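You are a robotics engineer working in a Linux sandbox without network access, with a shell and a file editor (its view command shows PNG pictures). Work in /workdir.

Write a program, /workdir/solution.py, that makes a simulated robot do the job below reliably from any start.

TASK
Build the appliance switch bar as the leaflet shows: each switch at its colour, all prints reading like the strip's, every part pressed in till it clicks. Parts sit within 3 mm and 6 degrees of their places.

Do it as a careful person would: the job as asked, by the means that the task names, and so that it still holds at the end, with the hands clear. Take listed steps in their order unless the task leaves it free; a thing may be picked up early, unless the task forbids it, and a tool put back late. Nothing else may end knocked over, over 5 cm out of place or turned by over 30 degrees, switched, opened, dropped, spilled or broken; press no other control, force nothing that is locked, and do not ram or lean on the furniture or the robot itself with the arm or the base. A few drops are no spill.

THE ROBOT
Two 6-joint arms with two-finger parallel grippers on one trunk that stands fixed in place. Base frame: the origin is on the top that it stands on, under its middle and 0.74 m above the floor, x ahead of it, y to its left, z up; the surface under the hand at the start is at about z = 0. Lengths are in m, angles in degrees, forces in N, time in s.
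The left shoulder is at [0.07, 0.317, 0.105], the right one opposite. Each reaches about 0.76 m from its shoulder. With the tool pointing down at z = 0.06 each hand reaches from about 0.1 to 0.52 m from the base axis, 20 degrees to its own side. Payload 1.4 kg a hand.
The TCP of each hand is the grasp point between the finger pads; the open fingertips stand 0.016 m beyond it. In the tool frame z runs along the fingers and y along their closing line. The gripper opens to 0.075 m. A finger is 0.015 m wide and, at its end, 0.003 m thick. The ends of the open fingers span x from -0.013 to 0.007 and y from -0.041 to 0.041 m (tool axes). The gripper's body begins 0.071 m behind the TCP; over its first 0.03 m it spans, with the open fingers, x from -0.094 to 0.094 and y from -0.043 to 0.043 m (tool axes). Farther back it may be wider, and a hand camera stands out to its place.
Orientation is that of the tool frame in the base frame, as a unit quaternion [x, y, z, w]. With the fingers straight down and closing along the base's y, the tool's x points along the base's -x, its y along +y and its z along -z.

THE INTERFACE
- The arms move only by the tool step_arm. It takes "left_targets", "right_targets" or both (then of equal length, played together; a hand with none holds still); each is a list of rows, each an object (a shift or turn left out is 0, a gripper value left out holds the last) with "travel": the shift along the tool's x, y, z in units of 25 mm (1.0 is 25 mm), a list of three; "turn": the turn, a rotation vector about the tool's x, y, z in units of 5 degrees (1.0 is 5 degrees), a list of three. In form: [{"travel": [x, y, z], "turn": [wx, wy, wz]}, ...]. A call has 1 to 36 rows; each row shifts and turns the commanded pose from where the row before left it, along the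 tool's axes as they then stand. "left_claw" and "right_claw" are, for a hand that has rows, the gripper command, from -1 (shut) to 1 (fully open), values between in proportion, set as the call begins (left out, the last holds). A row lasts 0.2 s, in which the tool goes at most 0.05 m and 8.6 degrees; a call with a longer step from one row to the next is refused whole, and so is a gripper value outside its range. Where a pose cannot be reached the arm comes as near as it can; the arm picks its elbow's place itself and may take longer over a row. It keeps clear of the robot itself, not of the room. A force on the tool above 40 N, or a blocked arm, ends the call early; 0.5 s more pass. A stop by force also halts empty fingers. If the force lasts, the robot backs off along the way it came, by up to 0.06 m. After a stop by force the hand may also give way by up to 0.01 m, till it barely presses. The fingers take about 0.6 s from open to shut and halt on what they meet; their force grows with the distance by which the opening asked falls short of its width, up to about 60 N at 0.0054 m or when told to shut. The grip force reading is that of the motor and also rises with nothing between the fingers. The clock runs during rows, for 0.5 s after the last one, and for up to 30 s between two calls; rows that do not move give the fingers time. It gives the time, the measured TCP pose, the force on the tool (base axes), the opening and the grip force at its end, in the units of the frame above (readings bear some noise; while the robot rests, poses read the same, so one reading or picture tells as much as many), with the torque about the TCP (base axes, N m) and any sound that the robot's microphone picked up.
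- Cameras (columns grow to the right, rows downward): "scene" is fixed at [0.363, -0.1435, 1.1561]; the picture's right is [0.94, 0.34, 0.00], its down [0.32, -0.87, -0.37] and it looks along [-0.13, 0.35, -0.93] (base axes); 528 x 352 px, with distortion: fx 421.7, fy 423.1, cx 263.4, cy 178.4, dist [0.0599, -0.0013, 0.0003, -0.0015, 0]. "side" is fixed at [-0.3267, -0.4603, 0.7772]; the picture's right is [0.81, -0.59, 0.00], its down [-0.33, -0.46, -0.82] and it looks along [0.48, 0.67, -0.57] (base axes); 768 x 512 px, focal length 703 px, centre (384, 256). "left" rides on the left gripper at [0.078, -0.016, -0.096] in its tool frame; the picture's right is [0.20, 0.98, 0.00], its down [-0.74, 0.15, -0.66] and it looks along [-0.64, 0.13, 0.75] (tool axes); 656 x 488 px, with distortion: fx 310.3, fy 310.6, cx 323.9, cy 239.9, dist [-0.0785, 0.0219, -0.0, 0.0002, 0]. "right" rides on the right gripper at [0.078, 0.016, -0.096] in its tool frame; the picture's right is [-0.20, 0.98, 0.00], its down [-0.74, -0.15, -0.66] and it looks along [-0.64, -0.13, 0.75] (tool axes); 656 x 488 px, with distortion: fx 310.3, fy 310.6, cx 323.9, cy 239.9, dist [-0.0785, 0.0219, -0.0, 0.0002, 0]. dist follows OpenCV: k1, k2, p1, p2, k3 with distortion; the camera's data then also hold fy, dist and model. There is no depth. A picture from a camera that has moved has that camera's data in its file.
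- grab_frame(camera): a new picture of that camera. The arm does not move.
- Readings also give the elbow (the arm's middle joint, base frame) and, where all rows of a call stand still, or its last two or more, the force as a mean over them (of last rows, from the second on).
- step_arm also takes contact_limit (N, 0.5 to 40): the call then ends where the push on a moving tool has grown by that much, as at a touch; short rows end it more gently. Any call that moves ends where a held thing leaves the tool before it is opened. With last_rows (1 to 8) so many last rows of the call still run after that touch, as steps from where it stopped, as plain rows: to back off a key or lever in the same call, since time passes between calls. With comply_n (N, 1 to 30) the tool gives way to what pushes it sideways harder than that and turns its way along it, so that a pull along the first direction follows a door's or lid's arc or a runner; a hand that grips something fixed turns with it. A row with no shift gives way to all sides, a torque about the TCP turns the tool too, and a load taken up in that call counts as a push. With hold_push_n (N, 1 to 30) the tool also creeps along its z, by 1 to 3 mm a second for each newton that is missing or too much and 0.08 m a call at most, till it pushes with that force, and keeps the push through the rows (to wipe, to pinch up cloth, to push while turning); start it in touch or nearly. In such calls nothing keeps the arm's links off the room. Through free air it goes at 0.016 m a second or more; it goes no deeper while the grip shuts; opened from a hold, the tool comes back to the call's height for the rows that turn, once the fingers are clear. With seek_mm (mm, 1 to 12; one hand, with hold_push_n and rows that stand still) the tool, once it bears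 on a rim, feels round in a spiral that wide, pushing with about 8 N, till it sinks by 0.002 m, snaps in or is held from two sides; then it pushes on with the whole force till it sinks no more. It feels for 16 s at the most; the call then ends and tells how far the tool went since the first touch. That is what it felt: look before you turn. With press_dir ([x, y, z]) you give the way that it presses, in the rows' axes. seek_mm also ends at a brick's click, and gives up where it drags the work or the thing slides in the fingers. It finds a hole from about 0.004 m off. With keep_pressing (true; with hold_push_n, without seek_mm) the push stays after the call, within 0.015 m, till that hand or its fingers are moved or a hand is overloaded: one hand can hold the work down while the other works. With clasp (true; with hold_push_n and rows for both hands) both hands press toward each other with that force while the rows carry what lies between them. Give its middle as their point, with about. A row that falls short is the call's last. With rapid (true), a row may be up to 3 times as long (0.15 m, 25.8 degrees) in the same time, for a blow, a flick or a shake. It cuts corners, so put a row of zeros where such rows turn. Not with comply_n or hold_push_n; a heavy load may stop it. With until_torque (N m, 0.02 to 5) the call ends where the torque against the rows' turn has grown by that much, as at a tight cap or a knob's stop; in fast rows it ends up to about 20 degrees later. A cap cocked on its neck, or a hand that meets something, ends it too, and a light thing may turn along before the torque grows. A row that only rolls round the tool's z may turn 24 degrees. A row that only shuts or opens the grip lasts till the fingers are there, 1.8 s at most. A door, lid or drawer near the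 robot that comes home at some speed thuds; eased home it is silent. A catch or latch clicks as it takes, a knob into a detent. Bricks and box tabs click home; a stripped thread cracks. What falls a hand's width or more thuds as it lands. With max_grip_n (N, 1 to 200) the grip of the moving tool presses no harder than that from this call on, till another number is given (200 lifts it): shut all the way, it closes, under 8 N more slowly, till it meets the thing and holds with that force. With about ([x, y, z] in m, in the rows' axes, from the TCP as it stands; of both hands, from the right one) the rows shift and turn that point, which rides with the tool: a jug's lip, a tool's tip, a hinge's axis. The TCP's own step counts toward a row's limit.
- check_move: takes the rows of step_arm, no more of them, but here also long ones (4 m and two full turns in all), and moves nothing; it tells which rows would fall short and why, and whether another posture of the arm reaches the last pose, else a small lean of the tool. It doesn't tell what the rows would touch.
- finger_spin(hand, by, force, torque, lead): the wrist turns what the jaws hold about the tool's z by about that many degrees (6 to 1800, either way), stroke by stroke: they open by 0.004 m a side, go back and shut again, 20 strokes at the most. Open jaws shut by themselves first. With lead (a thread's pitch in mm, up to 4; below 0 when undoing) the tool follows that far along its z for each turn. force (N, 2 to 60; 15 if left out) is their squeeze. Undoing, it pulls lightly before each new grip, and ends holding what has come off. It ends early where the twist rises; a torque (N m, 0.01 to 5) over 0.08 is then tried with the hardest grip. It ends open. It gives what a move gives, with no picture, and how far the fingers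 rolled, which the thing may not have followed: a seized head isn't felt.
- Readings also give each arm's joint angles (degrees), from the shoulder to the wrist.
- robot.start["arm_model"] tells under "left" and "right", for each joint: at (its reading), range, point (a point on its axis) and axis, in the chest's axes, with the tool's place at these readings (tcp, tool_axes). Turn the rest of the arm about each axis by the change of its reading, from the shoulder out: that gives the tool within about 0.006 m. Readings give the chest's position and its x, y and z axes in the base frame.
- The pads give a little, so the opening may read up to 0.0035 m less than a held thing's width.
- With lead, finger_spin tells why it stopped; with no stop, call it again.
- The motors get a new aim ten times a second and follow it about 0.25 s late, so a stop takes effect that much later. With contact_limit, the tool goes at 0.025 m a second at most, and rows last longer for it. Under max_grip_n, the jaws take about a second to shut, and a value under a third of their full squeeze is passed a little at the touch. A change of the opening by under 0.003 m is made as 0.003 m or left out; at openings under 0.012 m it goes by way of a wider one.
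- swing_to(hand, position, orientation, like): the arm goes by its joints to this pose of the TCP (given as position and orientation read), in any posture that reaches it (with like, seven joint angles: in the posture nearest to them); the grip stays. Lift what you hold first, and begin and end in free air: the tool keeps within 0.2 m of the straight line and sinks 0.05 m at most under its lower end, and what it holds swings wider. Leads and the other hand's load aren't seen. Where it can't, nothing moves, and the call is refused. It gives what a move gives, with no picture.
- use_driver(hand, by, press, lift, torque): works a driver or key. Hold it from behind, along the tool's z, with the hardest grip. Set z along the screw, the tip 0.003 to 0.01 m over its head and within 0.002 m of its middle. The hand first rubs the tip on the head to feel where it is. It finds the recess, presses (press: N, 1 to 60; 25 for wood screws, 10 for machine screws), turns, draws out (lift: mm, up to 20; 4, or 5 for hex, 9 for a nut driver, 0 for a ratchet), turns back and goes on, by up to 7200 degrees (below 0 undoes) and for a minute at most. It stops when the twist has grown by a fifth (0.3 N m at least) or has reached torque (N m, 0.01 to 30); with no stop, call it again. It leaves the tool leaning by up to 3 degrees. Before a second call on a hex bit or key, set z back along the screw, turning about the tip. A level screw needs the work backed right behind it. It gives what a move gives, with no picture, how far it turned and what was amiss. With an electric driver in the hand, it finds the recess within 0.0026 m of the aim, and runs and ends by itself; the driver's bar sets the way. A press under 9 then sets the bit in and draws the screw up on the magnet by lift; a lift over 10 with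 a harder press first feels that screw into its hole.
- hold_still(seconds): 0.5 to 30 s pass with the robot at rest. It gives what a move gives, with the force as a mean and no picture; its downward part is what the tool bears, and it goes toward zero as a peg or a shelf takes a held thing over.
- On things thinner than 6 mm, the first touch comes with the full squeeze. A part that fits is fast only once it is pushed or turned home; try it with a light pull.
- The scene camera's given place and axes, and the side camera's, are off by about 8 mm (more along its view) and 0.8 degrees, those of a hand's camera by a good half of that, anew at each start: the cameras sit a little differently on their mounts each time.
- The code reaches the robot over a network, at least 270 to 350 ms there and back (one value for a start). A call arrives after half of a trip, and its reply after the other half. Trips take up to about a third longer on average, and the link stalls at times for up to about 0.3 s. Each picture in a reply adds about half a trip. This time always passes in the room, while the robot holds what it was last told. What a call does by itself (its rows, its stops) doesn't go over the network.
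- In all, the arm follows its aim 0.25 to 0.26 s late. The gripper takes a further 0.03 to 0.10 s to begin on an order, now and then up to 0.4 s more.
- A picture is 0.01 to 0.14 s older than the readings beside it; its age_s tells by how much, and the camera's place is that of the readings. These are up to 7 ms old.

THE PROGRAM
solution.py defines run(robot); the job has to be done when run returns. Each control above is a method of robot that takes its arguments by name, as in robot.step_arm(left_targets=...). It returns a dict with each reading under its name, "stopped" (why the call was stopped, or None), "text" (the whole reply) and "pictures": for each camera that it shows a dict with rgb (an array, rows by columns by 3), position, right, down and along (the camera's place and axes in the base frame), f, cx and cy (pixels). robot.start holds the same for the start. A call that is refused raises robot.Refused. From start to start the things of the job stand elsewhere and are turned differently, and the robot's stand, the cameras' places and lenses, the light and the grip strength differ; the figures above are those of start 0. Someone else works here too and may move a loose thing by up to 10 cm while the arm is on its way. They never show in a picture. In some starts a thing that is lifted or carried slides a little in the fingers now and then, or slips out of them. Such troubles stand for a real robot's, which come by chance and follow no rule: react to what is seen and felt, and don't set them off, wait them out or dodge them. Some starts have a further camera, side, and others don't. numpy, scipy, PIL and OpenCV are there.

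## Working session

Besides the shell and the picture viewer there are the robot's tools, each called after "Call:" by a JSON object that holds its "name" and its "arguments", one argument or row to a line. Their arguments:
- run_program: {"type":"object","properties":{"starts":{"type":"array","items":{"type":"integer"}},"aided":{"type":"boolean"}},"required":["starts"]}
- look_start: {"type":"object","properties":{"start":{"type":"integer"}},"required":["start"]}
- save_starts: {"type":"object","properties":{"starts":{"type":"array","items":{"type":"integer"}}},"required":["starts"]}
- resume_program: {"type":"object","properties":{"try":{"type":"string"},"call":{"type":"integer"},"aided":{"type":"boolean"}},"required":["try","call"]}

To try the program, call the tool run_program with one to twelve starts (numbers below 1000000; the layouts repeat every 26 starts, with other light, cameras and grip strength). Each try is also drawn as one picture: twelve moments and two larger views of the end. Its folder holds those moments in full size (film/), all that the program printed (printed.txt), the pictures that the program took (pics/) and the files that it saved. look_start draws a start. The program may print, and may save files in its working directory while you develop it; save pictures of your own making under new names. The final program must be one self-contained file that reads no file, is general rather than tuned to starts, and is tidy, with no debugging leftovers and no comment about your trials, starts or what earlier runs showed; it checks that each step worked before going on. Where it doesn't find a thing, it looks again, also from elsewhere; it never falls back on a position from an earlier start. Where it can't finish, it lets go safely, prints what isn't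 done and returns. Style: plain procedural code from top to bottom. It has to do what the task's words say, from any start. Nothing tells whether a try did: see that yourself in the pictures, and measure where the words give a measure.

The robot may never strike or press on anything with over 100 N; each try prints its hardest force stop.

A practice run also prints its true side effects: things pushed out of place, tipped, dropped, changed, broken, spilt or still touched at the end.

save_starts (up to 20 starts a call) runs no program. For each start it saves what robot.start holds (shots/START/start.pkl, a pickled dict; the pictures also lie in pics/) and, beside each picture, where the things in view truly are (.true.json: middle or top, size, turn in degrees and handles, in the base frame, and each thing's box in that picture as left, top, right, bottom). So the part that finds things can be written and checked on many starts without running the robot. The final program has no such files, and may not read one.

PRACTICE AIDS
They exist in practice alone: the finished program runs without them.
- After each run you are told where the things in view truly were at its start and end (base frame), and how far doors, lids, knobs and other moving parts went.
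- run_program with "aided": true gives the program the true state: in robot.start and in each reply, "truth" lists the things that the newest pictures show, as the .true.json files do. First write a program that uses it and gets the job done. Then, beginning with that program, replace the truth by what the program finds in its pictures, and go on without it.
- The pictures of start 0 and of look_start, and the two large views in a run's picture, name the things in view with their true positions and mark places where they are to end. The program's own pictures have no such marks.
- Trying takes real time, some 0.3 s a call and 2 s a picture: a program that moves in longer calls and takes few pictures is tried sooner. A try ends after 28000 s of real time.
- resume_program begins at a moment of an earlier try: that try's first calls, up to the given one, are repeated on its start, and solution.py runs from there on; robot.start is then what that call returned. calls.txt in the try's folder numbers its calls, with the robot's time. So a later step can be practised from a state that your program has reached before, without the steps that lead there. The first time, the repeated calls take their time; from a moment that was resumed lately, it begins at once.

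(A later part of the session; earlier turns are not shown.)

```bash
cd /workdir; cat src/1_geometry* src/2_arm*
```

```text
"""Builds the appliance switch bar: grommets, grid frame, switches, fuses, face plate.

Lengths are in mm, angles in degrees, and a pose is a 4 x 4 matrix. Everything is planned in
the frame of the bar, which is found in the pictures: the origin lies on the bench under the
box's middle, x runs along the bar the way the strip reads, y is the strip's "up", z is up.
Parts are found by fitting their edges to the hand cameras' pictures. Each sight of the bar
also improves a model of how far the arm truly is from its readings.
"""
import re
from types import SimpleNamespace as Record

import cv2
import numpy as np
from numpy.linalg import inv, norm
from scipy.spatial.transform import Rotation

job = Record(robot=None, reading=None, hands={}, parts=[], clicks=0, strip=[[] for _ in range(8)],
             random=np.random.default_rng(0))


class Trouble(Exception):
    """A step did not work out; the caller looks again and makes a new plan."""


# ---------------------------------------------------------------- poses and solids

def turn(axis, degrees):
    angle = np.radians(np.asarray(degrees, float))
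    k = "xyz".index(axis)
    i, j = (k + 1) % 3, (k + 2) % 3
    pose = np.zeros(angle.shape + (4, 4))
    pose[..., k, k] = pose[..., 3, 3] = 1
    pose[..., i, i] = pose[..., j, j] = np.cos(angle)
    pose[..., j, i], pose[..., i, j] = np.sin(angle), -np.sin(angle)
    return pose


def shift(x, y, z):
    offset = np.stack(np.broadcast_arrays(x, y, z), -1)
    pose = np.tile(np.eye(4), offset.shape[:-1] + (1, 1))
    pose[..., :3, 3] = offset
    return pose


def twist(six):
    """The pose for a shift and a rotation vector."""
    six = np.asarray(six, float)
    pose = shift(six[..., 0], six[..., 1], six[..., 2])
    pose[..., :3, :3] = Rotation.from_rotvec(np.radians(six[..., 3:])).as_matrix()
    return pose


def untwist(pose):
    rotation = np.degrees(Rotation.from_matrix(pose[..., :3, :3]).as_rotvec())
    return np.concatenate([pose[..., :3, 3], rotation], -1)


def carry(pose, points):
    return np.asarray(points, float) @ np.swapaxes(pose[..., :3, :3], -1, -2) + (
        pose[:3, 3] if pose.ndim == 2 else pose[..., None, :3, 3])


def raised(pose, height):
    return shift(0, 0, height) @ pose


def lattice(*axes):
    return np.stack(np.meshgrid(*axes, indexing="ij"), -1).reshape(-1, len(axes)).astype(float)


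def rectangle(x0, x1, y0, y1, z):
    return np.array([(x0, y0, z), (x1, y0, z), (x1, y1, z), (x0, y1, z)], float)


def circle(x, y, z, radius, sides=16):
    angle = np.arange(sides) * 2 * np.pi / sides
    radius = radius / np.cos(np.pi / sides)
    return np.c_[x + radius * np.cos(angle), y + radius * np.sin(angle), np.full(sides, z)]


def taper(low, high):
    """A solid is its eight corners; this one spans two level rectangles."""
    return np.r_[rectangle(*low), rectangle(*high)]


def block(x0, x1, y0, y1, z0, z1):
    return taper((x0, x1, y0, y1, z0), (x0, x1, y0, y1, z1))


def drum(radius, z0, z1, slabs=6):
    a, b = radius * np.cos(np.pi / 2 / slabs), radius * np.sin(np.pi / 2 / slabs)
    return list(carry(turn("z", np.arange(slabs) * 180 / slabs), block(-a, a, -b, b, z0, z1)))


def outline(corners):
    return list(zip(corners, np.roll(corners, -1, 0)))


def wires(solid):
    return outline(solid[:4]) + outline(solid[4:]) + list(zip(solid[:4], solid[4:]))


def spread_along(edges, spacing):
    """Points along edges, and the edges' directions at them."""
    points, directions = [], []
    for a, b in np.array(edges, float):
        count = max(1, round(norm(b - a) / spacing))
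        points += [a + (b - a) * (k + 0.5) / count for k in range(count)]
        directions += [(b - a) / norm(b - a)] * count
    return np.array(points), np.array(directions)


def sides(solids):
    return np.asarray(solids)[:, [(0, 1, 2, 3), (4, 5, 6, 7), (0, 1, 5, 4), (1, 2, 6, 5), (2, 3, 7, 6), (3, 0, 4, 7)]]


def faces(solids):
    """The solids' bounding planes, as 6 x solids x 4; inside is below zero."""
    quads = sides(solids)
    normals = np.cross(quads[:, :, 2] - quads[:, :, 0], quads[:, :, 3] - quads[:, :, 1])
    middles = quads.mean(2)
    outward = np.sign((normals * (middles - middles.mean(1, keepdims=True))).sum(2, keepdims=True))
    normals *= outward / norm(normals, axis=2, keepdims=True)
    return np.concatenate([normals, -(normals * middles).sum(2, keepdims=True)], 2).swapaxes(0, 1)


def in_batches(function, items):
    """Keeps the function's work arrays small."""
    return np.concatenate([function(some) for some in np.array_split(np.asarray(items), len(items) // 500 + 1)])


def heights(planes, points):
    return np.float32(planes) @ np.float32(np.c_[points, np.ones(len(points))]).T


def distance(planes, points):
    return in_batches(lambda some: heights(planes, some).max(0).min(0), points)


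def hidden(planes, points, eye, grown=-0.15):
    """Which points the solids, grown by so much, hide from the eye."""
    there = heights(planes, [eye]) - grown

    def is_cut_off(some):
        here = heights(planes, some) - grown
        with np.errstate(divide="ignore", invalid="ignore"):
            crossing = here / (here - there)
        return (np.where(here > 0, crossing, 0).max(0) < np.where(there > 0, crossing, 1).min(0)).any(0)

    return in_batches(is_cut_off, points)


# ---------------------------------------------------------------- the parts and the bench

def make_shape(solids, edges, spacing, hull=None):
    points, directions = spread_along(edges, spacing)
    hull = solids if hull is None else hull
    skin = np.r_[np.concatenate(hull), spread_along(sum(map(wires, hull), []), 6 * spacing)[0]]
    return Record(solids=np.array(solids), planes=faces(solids), points=points, directions=directions,
                  hull=np.array(hull), skin=skin)


SLOTS = (np.arange(8) - 3.5) * 26
BOX_TOP, FLOOR = 47.9, 21.8
GRID_THICK, PLATE_THICK = 8.5, 9.0
FLANGE, BODY = 10.3, 22.2
CAP, STEM = 9.0, 6.0


def bar_shape():
    board, box = block(-159.9, 159.9, -54.9, 54.9, 0, 18), block(-127.9, 127.9, -25.8, 25.8, 18, BOX_TOP)
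    solids = [board, block(-109, 109, -23.2, 23.2, 18, 21.8),
              block(-127.9, 127.9, -25.8, -23.2, 18, BOX_TOP), block(-127.9, 127.9, 23.2, 25.8, 18, BOX_TOP),
              block(-127.9, -109, -25.8, 25.8, 18, BOX_TOP), block(109, 127.9, -25.8, 25.8, 18, BOX_TOP)]
    edges = wires(board) + wires(box) + outline(rectangle(-109, 109, -23.2, 23.2, BOX_TOP))
    edges += outline(rectangle(-110.2, 110.2, -52.1, -31.8, 18))
    for x in SLOTS[::2]:
        edges += outline(rectangle(x - 11.1, x + 11.1, -40, -33.3, 18))
    for x in (-60, 60):
        edges += outline(circle(x, 0, 21.8, 10))
    return make_shape(solids, edges, 4)


def frame_shape(length, width, thick, windows, holes=()):
    """A flat frame, its origin in the middle of its underside."""
    whole = block(-length, length, -width, width, 0, thick)
    side = windows[0][3]
    ribs = np.r_[-length, np.ravel([window[:2] for window in windows]), length].reshape(-1, 2)
    solids = [block(-length, length, -width, -side, 0, thick), block(-length, length, side, width, 0, thick)]
    solids += [block(a, b, -width, width, 0, thick) for a, b in ribs]
    edges = wires(whole) + sum((outline(rectangle(*window, thick)) for window in windows), [])
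    edges += sum((outline(circle(x, y, thick, 2.7, 8)) for x, y in holes), [])
    return make_shape(solids, edges, 3.5, [whole] if holes else None)


def module_shape(face):
    """Its origin lies under the flange, z points out of the face and y is the print's "up"."""
    flange, body = block(-12.4, 12.4, -19, 19, 0, FLANGE), block(-10.2, 10.2, -16.45, 16.45, -BODY, 0)
    rocker = block(-9.65, 9.65, -14.4, 14.4, FLANGE, FLANGE + 3)
    edges = wires(flange) + wires(body)[:4] + wires(body)[8:]
    if face == "rocker":
        return make_shape([flange, body, rocker], edges + wires(rocker)[4:], 2)
    if face == "label":
        edges += outline(rectangle(-8.7, 8.7, -14.6, 14.6, FLANGE + 0.25))
    return make_shape([flange, body], edges, 2, [flange, body, rocker])


def grommet_shape():
    """Its origin lies under the cap."""
    rims = ((CAP, 11.5), (CAP - 1.5, 13), (0, 13), (-STEM, 7.9))
    edges = sum((outline(circle(0, 0, z, radius, 32)) for z, radius in rims), [])
    solids = drum(13, 0, CAP - 1.5) + drum(11.5, 0, CAP) + drum(7.9, -STEM, 0)
    return make_shape(solids, edges, 2.5, drum(13, 0, CAP, 4) + drum(9.5, -STEM, 0, 2))


BAR = bar_shape()
COLOURS = ("red", "yellow", "green", "blue")
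SHAPES = dict.fromkeys(COLOURS, module_shape("rocker"))
SHAPES.update(
    fuse=module_shape("label"), module=module_shape(None), grommet=grommet_shape(),
    grid=frame_shape(129, 27, GRID_THICK, [(x - 10.9, x + 10.9, -17, 17) for x in SLOTS], [(-117, 0), (117, -12), (117, 12)]),
    plate=frame_shape(134, 29, PLATE_THICK, [(-104.5, 104.5, -20, 20)]))
FRAMES = ("grid", "plate")
MODULES = (*COLOURS, "fuse", "module")

# The ways a part can rest on the bench.
UPRIGHT = shift(0, 0, BODY)
ON_SIDE = shift(0, 0, 12.35) @ turn("y", -84.4)
MODULE_RESTS = [ON_SIDE, UPRIGHT, shift(0, 0, 18.9) @ turn("x", 83.5), shift(0, 0, FLANGE + 1.2) @ turn("y", 180)]
GROMMET_RESTS = [shift(0, 0, STEM + 0.4), shift(0, 0, 10.1) @ turn("y", 51), shift(0, 0, 13) @ turn("y", 90),
                 shift(0, 0, CAP) @ turn("y", 180)]
RESTS = dict.fromkeys(MODULES, MODULE_RESTS) | {"grommet": GROMMET_RESTS, "grid": [], "plate": []}

# What stands round the bar: the rack, three leaflet stands and the neighbouring job's place.
RACK = [block(-275, 275, 125, 145, 0, 6)] + [block(x - 9, x + 9, 99, 171, 0, 12) for x in (-260, -50, 50, 260)]
RACK_PLACES = {"grid": shift(-155, 135, 12), "plate": shift(155, 135, 12)}
LEAFLETS = [taper((-480, -48, 192, 385, 0), (-480, -48, 345, 360, 275)),
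            taper((396, 830, 192, 385, 0), (396, 830, 345, 360, 275)),
            taper((-44, 387, 372, 390, 0), (-44, 387, 228, 245, 276)), block(-44, 387, 193, 390, 0, 6),
            *[taper((x - 8, x + 8, 198, 380, 0), (x - 8, x + 8, 258, 270, 215)) for x in (47, 298)]]
NEIGHBOUR = [block(417, 463, -53, -7, 0, 36), block(465, 620, -70, 75, 0, 24), block(450, 600, 90, 170, 0, 74),
             block(690, 900, -170, 200, 0, 280)]
BENCH = (-490, 470, -330, 200)


def is_over_bench(points, border=0):
    return ((points[..., :2] > np.add(BENCH[::2], border)) & (points[..., :2] < np.add(BENCH[1::2], -border))).all(-1)


# ---------------------------------------------------------------- the arms

LIMITS = np.array([(-140, 140), (-86, 116), (4, 173), (-86.5, 86.5), (-86, 86), (-116, 116)])
FRICTION = np.array([0.3, 0.6, 0.5, 0.32, 0.4, 0.32])  # how far each joint trails its command
EFFORT = np.array([1.2, 1.2, 1, 0.8, 0.7, 0.6])
FOLDED = np.array([0, -15, 100, 80, 0, 0.0])
DOWN = turn("y", 180)
# How large an arm's errors may be: joint offsets, sag, stand, tool and link lengths.
ERROR_SIZES = np.r_[1, 1, 1, 3, 1.5, 2.5, 0.5, 0.7, 1.2, 0.3, 0.7, 0.3, 20, 20, 6, 0.6, 0.6, 1.5,
                    1, 1, 1, 0.2, 0.2, 0.2, 1.5, 1.5, 1.5]


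def chain(q, longer=(0, 0, 0)):
    """Upper arm, forearm, wrist and tool in the frame of the arm's foot."""
    upper = turn("z", q[..., 0]) @ shift(20, 0, 0) @ turn("y", q[..., 1])
    fore = upper @ shift(0, 0, 264 + longer[0]) @ turn("y", q[..., 2])
    wrist = fore @ shift(-60, 0, 245 + longer[1]) @ turn("y", q[..., 3])
    tool = wrist @ shift(0, 0, 74 + longer[2]) @ turn("x", q[..., 4]) @ turn("z", q[..., 5]) @ shift(44, 0, 166.2)
    return upper, fore, wrist, tool


def unchain(tool):
    """The joint angles for a pose in the frame of the arm's foot; past reach, the elbow leaves its range."""
    x, y, z = np.moveaxis((tool @ [-44, 0, -166.2, 1])[..., :3], -1, 0)
    swing = np.degrees(np.arctan2(y, x))
    axes = turn("z", -swing) @ tool
    pitch = np.arctan2(axes[..., 0, 2], axes[..., 2, 2]) % (2 * np.pi)
    yaw, roll = -np.arcsin(np.clip(axes[..., 1, 2], -1, 1)), np.arctan2(axes[..., 1, 0], axes[..., 1, 1])
    out, up, fore = np.hypot(x, y) - 20 - 74 * np.sin(pitch), z - 74 * np.cos(pitch), np.hypot(60, 245)
    cosine = (out ** 2 + up ** 2 - 264 ** 2 - fore ** 2) / (2 * 264 * fore)
    bend = np.arccos(np.clip(cosine, -1, 1))
    shoulder = np.arctan2(out, up) - np.arctan2(fore * np.sin(bend), 264 + fore * np.cos(bend))
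    elbow = np.where(cosine < 0.985, bend + np.arctan2(60, 245), 0)
    return np.stack([swing, *np.degrees([shoulder, elbow, pitch - shoulder - elbow, yaw, roll])], -1)


def links(hand, q, errors=None):
    """Where the links truly are, in the bar's frame, when the joints read q."""
    errors = hand.errors if errors is None else errors
    angles = np.radians(np.moveaxis(q, -1, 0))
    upper, fore, pitch = np.cumsum(angles[1:4], 0)
    on_wrist = np.sin(pitch) / 2
    on_elbow = on_wrist + 0.84 * np.sin(fore - 0.24)
    loads = np.stack([on_elbow + 0.88 * np.sin(upper), on_elbow, on_wrist, np.cos(angles[5]),
                      np.sin(angles[4]), np.sin(angles[5])], -1)
    sag = (loads * errors[6:12]) @ np.eye(6)[[1, 2, 3, 3, 4, 4]]
    *arm, tool = (hand.stand @ twist(errors[12:18]) @ link for link in chain(q + errors[:6] + sag, errors[24:]))
    return *arm, tool @ twist(errors[18:24])


def tool_at(hand, q):
    return links(hand, q)[3]


def joints_for(hand, tool):
    """The joint readings that truly bring the tool to this pose."""
    to_foot = inv(hand.stand @ twist(hand.errors[12:18]))
    ideal = unchain(to_foot @ tool)
    q = ideal - hand.errors[:6]
    for _ in range(2):
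        q = q + np.clip(ideal - unchain(to_foot @ tool_at(hand, q)), -3, 3)
    return np.where(ideal[..., 2:3] > 0, q, 999)


def slack(q):
    """Degrees left to the nearest joint limit."""
    return np.minimum(q - LIMITS[:, 0], LIMITS[:, 1] - q).min(-1)


def sensitivity(hand, q):
    """How the tool's pose, in its own axes, changes with each of the arm's errors."""
    nudged = [links(hand, q, hand.errors + step)[3] for step in np.eye(len(ERROR_SIZES)) * 0.01]
    return untwist(inv(tool_at(hand, q)) @ np.array(nudged)).T / 0.01


def learn(hand, q, tool, noise):
    """Kalman update of the arm's errors from a sighting of the tool's true pose."""
    before = hand.errors
    for _ in range(2):
        slope = sensitivity(hand, q)
        gain = hand.doubt @ slope.T @ inv(slope @ hand.doubt @ slope.T + noise)
        hand.errors = before + gain @ (untwist(inv(tool_at(hand, q)) @ tool) + slope @ (hand.errors - before))
    hand.doubt = hand.doubt - gain @ slope @ hand.doubt


def set_up_hand(name):
    side = 1 if name == "left" else -1
    foot = np.add(job.reading["arm_model"][name]["point"][0], job.reading["chest position"]) * 1000
    foot = shift(foot[0], foot[1], job.reading["chest position"][2] * 1000)
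    mount = shift(78, -16 * side, -96.8)
    mount[:3, :3] = Rotation.from_matrix(np.transpose(
        [(0.2025 * side, 0.9793, 0), (-0.7387, 0.153 * side, -0.6565), (-0.643, 0.133 * side, 0.7543)])).as_matrix()
    job.hands[name] = Record(name=name, side=side, foot=foot, stand=foot, mount=mount, errors=0 * ERROR_SIZES,
                             doubt=np.diag(ERROR_SIZES ** 2), calibrated=False, usable=True, anchored=False, held=None, grip=None,
                             aside=np.r_[75 if name == "left" else 0, FOLDED[1:]],
                             barred=np.full((1, 6), 999.0), trail=np.zeros((0, 6)))


def ask(control, **arguments):
    """Calls the robot, and counts the parts that are heard to click home or to pop out."""
    reply = getattr(job.robot, control)(**arguments)
    heard = str(reply.get("heard"))
    job.clicks += heard.count("snap") + heard.count("click") - heard.count("pop")
    return reply


def take_picture(camera):
    return ask("grab_frame", camera=camera)["pictures"][camera]


def take_reading(reading):
    job.reading = reading
    for hand in job.hands.values():
        hand.read = shift(*np.multiply(reading[hand.name + "_position"], 1000))
        hand.read[:3, :3] = Rotation.from_quat(reading[hand.name + "_orientation"]).as_matrix()
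        hand.q = unchain(inv(hand.foot) @ hand.read)
        hand.width = reading[hand.name + "_gripper_width"] * 1000
    return reading


# ---------------------------------------------------------------- keeping clear

# A finger's sections: z, back, front and thickness.
FINGER = np.array([(16, -5, 7.6, 2.8), (-12, -28.5, 7.8, 7.5), (-38, -55, 8, 18), (-50, -88, 8, 23), (-62, -90, 9, 25)])


def gripper_solids(width):
    pieces = [taper((b0, f0, 0, t0, z0), (b1, f1, 0, t1, z1))
              for (z0, b0, f0, t0), (z1, b1, f1, t1) in zip(FINGER, FINGER[1:])]
    finger = np.array(pieces) + (0, width / 2, 0)
    return np.r_[finger, finger * (1, -1, 1), [block(-94, 12, -62, 62, -100, -61)]]


def gripper_balls(hand, width):
    """Balls (x, y, z, radius) in the tool's frame that cover fingers, body and camera."""
    balls = []
    for z in (16, 12, 7, 2, -3, -7, -12, -22, -34, -44, -51, -60):
        back, front, thick = (np.interp(-z, -FINGER[:, 0], FINGER[:, k]) for k in (1, 2, 3))
        section = [(front, 0), (front, thick), (back, 0), (back - (z < -50), thick * (0.6 if z > -40 else 0.95)), ((back + front) / 2, thick * 0.8)][:4 + (z < -5)]
        balls += [(x, side * (width / 2 + y), z, (16 - z) / 30) for x, y in section for side in (-1, 1)]
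    balls += [(x, y, -84, 17) for x in (-79, -42, -2) for y in (-35, 0, 35)]
    balls += [(-44, 0, z, 42) for z in (-120, -150, -180)]
    balls += [(*hand.mount[:3, 3] + (4, 0, -5), 23), (45, -10 * hand.side, -108, 14), (15, -5 * hand.side, -112, 14)]
    return np.array(balls)


def arm_solids(hand, q):
    """Foot, upper arm, forearm and wrist."""
    upper, fore, wrist, _ = links(hand, q)
    foot = hand.stand @ twist(hand.errors[12:18])
    return [carry(foot, block(-38, 38, -102, 102, -105, -100)), *carry(foot, np.array(drum(46, -105, -45, 3))),
            carry(foot @ turn("z", q[0]), block(-40, 58, -42, 42, -45, 40)), carry(upper, block(-34, 34, -36, 36, 0, 305)),
            carry(fore, block(-95, 35, -40, 40, -35, 280)), carry(wrist, block(-105, 40, -45, 45, -40, 180))]


def surroundings(hand, but=None):
    """All solids that the hand could meet while the other arm is aside, except one part and its own arm."""
    other = job.hands["right" if hand.name == "left" else "left"]
    mast = carry(hand.stand @ inv(hand.foot), np.array([block(-48, 48, -48, 48, 0, 800), *drum(62, 0, 25, 2)]))
    solids = [*BAR.solids, *RACK, *LEAFLETS, *NEIGHBOUR, *mast, *arm_solids(other, other.aside),
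              carry(tool_at(other, other.aside), block(-100, 105, -70, 70, -130, 25))]
    for part in job.parts:
        if part is not but and part is not hand.held:
            solids += list(carry(part.pose, SHAPES[part.kind].hull))
    return solids


def clearance(hand, q, planes, width, load=None):
    """For each posture, the least gap from the hand (with the load's points) and arm to everything else."""
    upper, fore, wrist, tool = links(hand, q)
    balls = gripper_balls(hand, width)
    if load is not None:
        balls = np.r_[balls, np.c_[load, np.zeros(len(load))]]
    hand_points = carry(tool, balls[:, :3])
    arm_points = [carry(wrist, [(0, 0, 0), (-50, 0, 35), (-68, 0, 74)]), carry(fore, [(-60, 0, z) for z in (40, 110, 180)]),
                  carry(upper, [(0, 0, 264)])]
    points = np.concatenate([hand_points, *arm_points], 1)
    radii = np.r_[balls[:, 3], 45, 42, 46, 45, 42, 42, 55]
    gaps = np.minimum(distance(planes, points.reshape(-1, 3)).reshape(len(q), -1), points[..., 2]) - radii
    foot = hand.stand @ twist(hand.errors[12:18])
    on_foot, on_arm = carry(inv(foot), hand_points), carry(inv(upper), hand_points)
    to_foot = np.maximum(norm(on_foot[..., :2], axis=2) - 46, on_foot[..., 2] + 20)
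    on_arm[..., 2] -= np.clip(on_arm[..., 2], 0, 264)
    to_arm = np.maximum(norm(on_arm[..., ::2], axis=2) - 35, np.abs(on_arm[..., 1]) - 42)
    to_barred = 3 * (norm((q[:, None] - hand.barred) * (0.4, 0.7, 1, 1, 0.7, 0.3), axis=2) - 7)
    return np.c_[gaps, np.minimum(to_foot, to_arm) - np.minimum(balls[:, 3], 14), to_barred].min(1)


def load_points(hand):
    return None if hand.held is None else carry(hand.grip, SHAPES[hand.held.kind].skin)


# ---------------------------------------------------------------- moving

def hover_over(tool):
    """Back from a pose, half way between straight up and straight back."""
    away = (0, 0, 1) - tool[..., :3, 2]
    return shift(*np.moveaxis(45 * away / norm(away, axis=-1, keepdims=True), -1, 0)) @ tool


def anchor(hand):
    """Makes the commanded pose known, which it is not at the start or after a stop."""
    if not hand.anchored:
        hand.aim = np.clip(hand.q, LIMITS[:, 0], LIMITS[:, 1])
        hand.command = hand.foot @ chain(hand.aim)[3]
        try:
            take_reading(ask("swing_to", hand=hand.name, position=(hand.command[:3, 3] / 1000).tolist(),
                             orientation=Rotation.from_matrix(hand.command[:3, :3]).as_quat().tolist(),
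                             like=list(job.reading[hand.name + "_joint angles"])))
            hand.anchored = True
        except job.robot.Refused:
            hand.anchored = False


def targets(hand, commands):
    """The rows that lead from the first of some commanded poses through the others."""
    rows = untwist(inv(commands[:-1]) @ np.array(commands[1:]))
    return {hand.name + "_targets": [{"travel": (row[:3] / 25).tolist(), "turn": (row[3:] / 5).tolist()} for row in rows]}


def step(hand, commands, **options):
    try:
        reading = take_reading(ask("step_arm", **targets(hand, commands), **options))
    except job.robot.Refused as refusal:
        hand.anchored = False
        raise Trouble("a move was refused: %s" % refusal)
    if reading["stopped"] or "out of reach" in reading["text"]:
        hand.anchored = False
    return reading


def set_fingers(hand, width, **options):
    step(hand, [np.eye(4), np.eye(4)], **options, **{hand.name + "_claw": float(np.clip(width / 37.5 - 1, -1, 1))})


def shun(hand, q):
    """Keeps the arm away from this posture from now on."""
    hand.barred = np.r_[hand.barred, [q]]


def first_refused(hand, postures):
    """The first posture on the way through these that the robot would not take, or None."""
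    corners = np.r_[[hand.aim], postures]
    along = np.r_[0, np.cumsum(norm(np.diff(corners, axis=0), axis=1) + 0.01)]
    marks = np.sort(np.r_[along[1:], np.linspace(0, along[-1], 37 - len(postures))[1:-1]])
    q = np.transpose([np.interp(marks, along, joint) for joint in corners.T])
    try:
        text = ask("check_move", **targets(hand, [hand.command, *hand.foot @ chain(q)[3]]))["text"]
    except job.robot.Refused:
        return None
    refused = re.search(r"fall short: row (\d+)", text)
    return q[int(refused[1]) - 1] if refused else None


def follow(hand, postures, pace=1.0, lead=FRICTION):
    """Moves the joints through the postures, easing in and out, and leading each by its friction while it moves."""
    anchor(hand)
    commands = [hand.command]
    for q in postures:
        start, way, hand.aim = hand.aim, q - hand.aim, q
        path = hand.foot @ chain(np.linspace(start, q, 9))[3]
        pieces = untwist(inv(path[:-1]) @ path[1:])
        length = 8 * max(norm(pieces[:, :3], axis=1).max() / (46 * pace), norm(pieces[:, 3:], axis=1).max() / 8)
        share = np.r_[0.4, np.ones(int(np.ceil(length))), 0.35, 0.15] if length > 0.4 else np.ones(1)
        share = (np.cumsum(share) / share.sum())[:, None]
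        commands += list(hand.foot @ chain(start + share * way + lead * np.sign(way) * (np.abs(way) > 0.04))[3])
    hand.command = hand.foot @ chain(hand.aim)[3]
    commands += [commands[-1], hand.command]
    for first in range(0, len(commands) - 1, 36):
        reading = step(hand, commands[first:first + 37])
        if reading["stopped"]:
            raise Trouble("the arm was stopped: %s" % reading["stopped"])
        if "out of reach" in reading["text"] and np.abs(hand.q - hand.aim).max() > 4:
            raise Trouble("the arm fell short")


def glide(hand, tool, pace=0.2, lead=FRICTION):
    """A short straight move of the tool."""
    anchor(hand)
    start = tool_at(hand, hand.aim)
    way = untwist(inv(start) @ tool)
    pieces = int(norm(way[:3]) // 35) + 1
    postures = joints_for(hand, start @ twist(np.outer(np.arange(1, pieces + 1) / pieces, way)))
    if slack(postures).min() < -4:
        raise Trouble("a pose is out of reach")
    follow(hand, np.clip(postures, LIMITS[:, 0] - 0.5, LIMITS[:, 1] + 0.5), pace, lead)


def nudge(hand, point, offset, roll=0):
    """Shifts a point of the tool by a small offset, using the joints that follow small steps best."""
    joints = [1, 3, 4]
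    q = hand.aim + np.eye(6)[5] * (roll if abs(roll) > 0.08 else 0)
    tools = tool_at(hand, q + np.r_[np.zeros((1, 6)), np.eye(6)[joints] * 0.01])
    offset = offset - carry(tools[0], point) + carry(tool_at(hand, hand.aim), point)
    slope = (carry(tools[1:], [point])[:, 0] - carry(tools[0], point)).T / 0.01
    change = np.linalg.solve(slope.T @ slope + 0.05 * np.eye(3), slope.T @ offset)
    change[np.abs(change) * norm(slope, axis=0) < (0.5, 0.3, 0.3)] = 0
    q[joints] += np.clip(change, -2, 2)
    follow(hand, [np.clip(q, LIMITS[:, 0] - 0.5, LIMITS[:, 1] + 0.5)])


def settle(hand, tool, within):
    """Trims the tool's position by the readings."""
    for _ in range(3):
        offset = tool[:3, 3] - tool_at(hand, hand.q)[:3, 3]
        if norm(offset) < within or norm(offset) > 7:
            break
        nudge(hand, (0, 0, 0), offset)
    return norm(tool[:3, 3] - tool_at(hand, hand.q)[:3, 3])


def clear_route(hand, goal, margin, extra):
    """The shortest way to a posture over up to two stops that keeps the margin, except near its ends.
    A load is carried over the bench only."""
    planes, load, width = faces(surroundings(hand)), load_points(hand), hand.width
    ends = np.array([hand.aim, goal])
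    tools = tool_at(hand, ends)
    room = clearance(hand, ends, planes, width, load)
    lifted = joints_for(hand, np.concatenate([raised(tools, height) for height in (25, 55, 90)]))
    folded = np.where([1, 0, 0, 0, 0, 1], ends, FOLDED)
    stops = np.r_[lifted, hand.trail[-4:], folded, (ends + folded) / 2, [(ends.mean(0) + folded.mean(0) * share) / (1 + share) for share in (0.3, 1)]]
    stops = np.r_[stops, stops[job.random.integers(6, len(stops), extra)] + job.random.normal(0, 10 + extra / 8, (extra, 6))]
    stops = np.r_[ends, stops[slack(stops) > 0]]
    checked = {}

    def clear(a, b):
        if (a, b) not in checked:
            q = np.linspace(stops[a], stops[b], int(norm((stops[a] - stops[b]) * EFFORT) / 2.5) + 3)
            places = tool_at(hand, q)[:, :3, 3]
            away = norm(places[:, None] - tools[:, :3, 3], axis=2)
            needed = np.minimum((room - 1.5 + away / 5).min(1), margin)
            safe = load is None or (is_over_bench(places, 20) | (away.min(1) < 40)).all()
            checked[a, b] = safe and (clearance(hand, q, planes, width, load) >= needed).all()
        return checked[a, b]

    between = range(2, len(stops))
    lengths = norm((stops[:, None] - stops) * EFFORT, axis=2) + 10
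    routes = [(0, 1)] + [(0, a, 1) for a in between] + [(0, a, b, 1) for a in between for b in between if a != b]
    for route in sorted(routes, key=lambda route: lengths[route[:-1], route[1:]].sum()):
        legs = list(zip(route, route[1:]))
        if all(clear(a, b) for a, b in [legs[0], legs[-1]] + legs):
            return stops[list(route[1:])]
    return None


def travel(hand, goal, width=None, then=()):
    """Sets the fingers and goes to a posture by a clear way, if the robot would go on from there to some others."""
    if width is not None and abs(width - hand.width) > 1.5:
        set_fingers(hand, width)
    anchor(hand)
    tries = [(16, 24), (16, 90), (8, 90), (4, 150)]
    for _ in range(8):
        route = clear_route(hand, goal, *tries[0])
        if route is None:
            tries = tries[1:] or tries
            continue
        refused = first_refused(hand, [*route, *then])
        if refused is None:
            hand.trail = np.r_[hand.trail, route]
            follow(hand, route)
            if np.abs(hand.q - goal).max() > 6:
                hand.anchored = False
                raise Trouble("the arm did not arrive")
            return
        dbg('  REFUSED', refused.round(), 'goal', goal.round())
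        shun(hand, refused)
        if min(norm(refused - end) for end in (goal, *then)) < 12:
            break
    if len(tries) > 1:
        shun(hand, goal)
    raise Trouble("no clear way for the arm")


def approach(hand, tool, width=None):
    """Goes to the hover pose that belongs to a pose of the tool."""
    above, there = joints_for(hand, np.array([hover_over(tool), tool]))
    travel(hand, above, width, [np.clip(there, LIMITS[:, 0], LIMITS[:, 1])])
```

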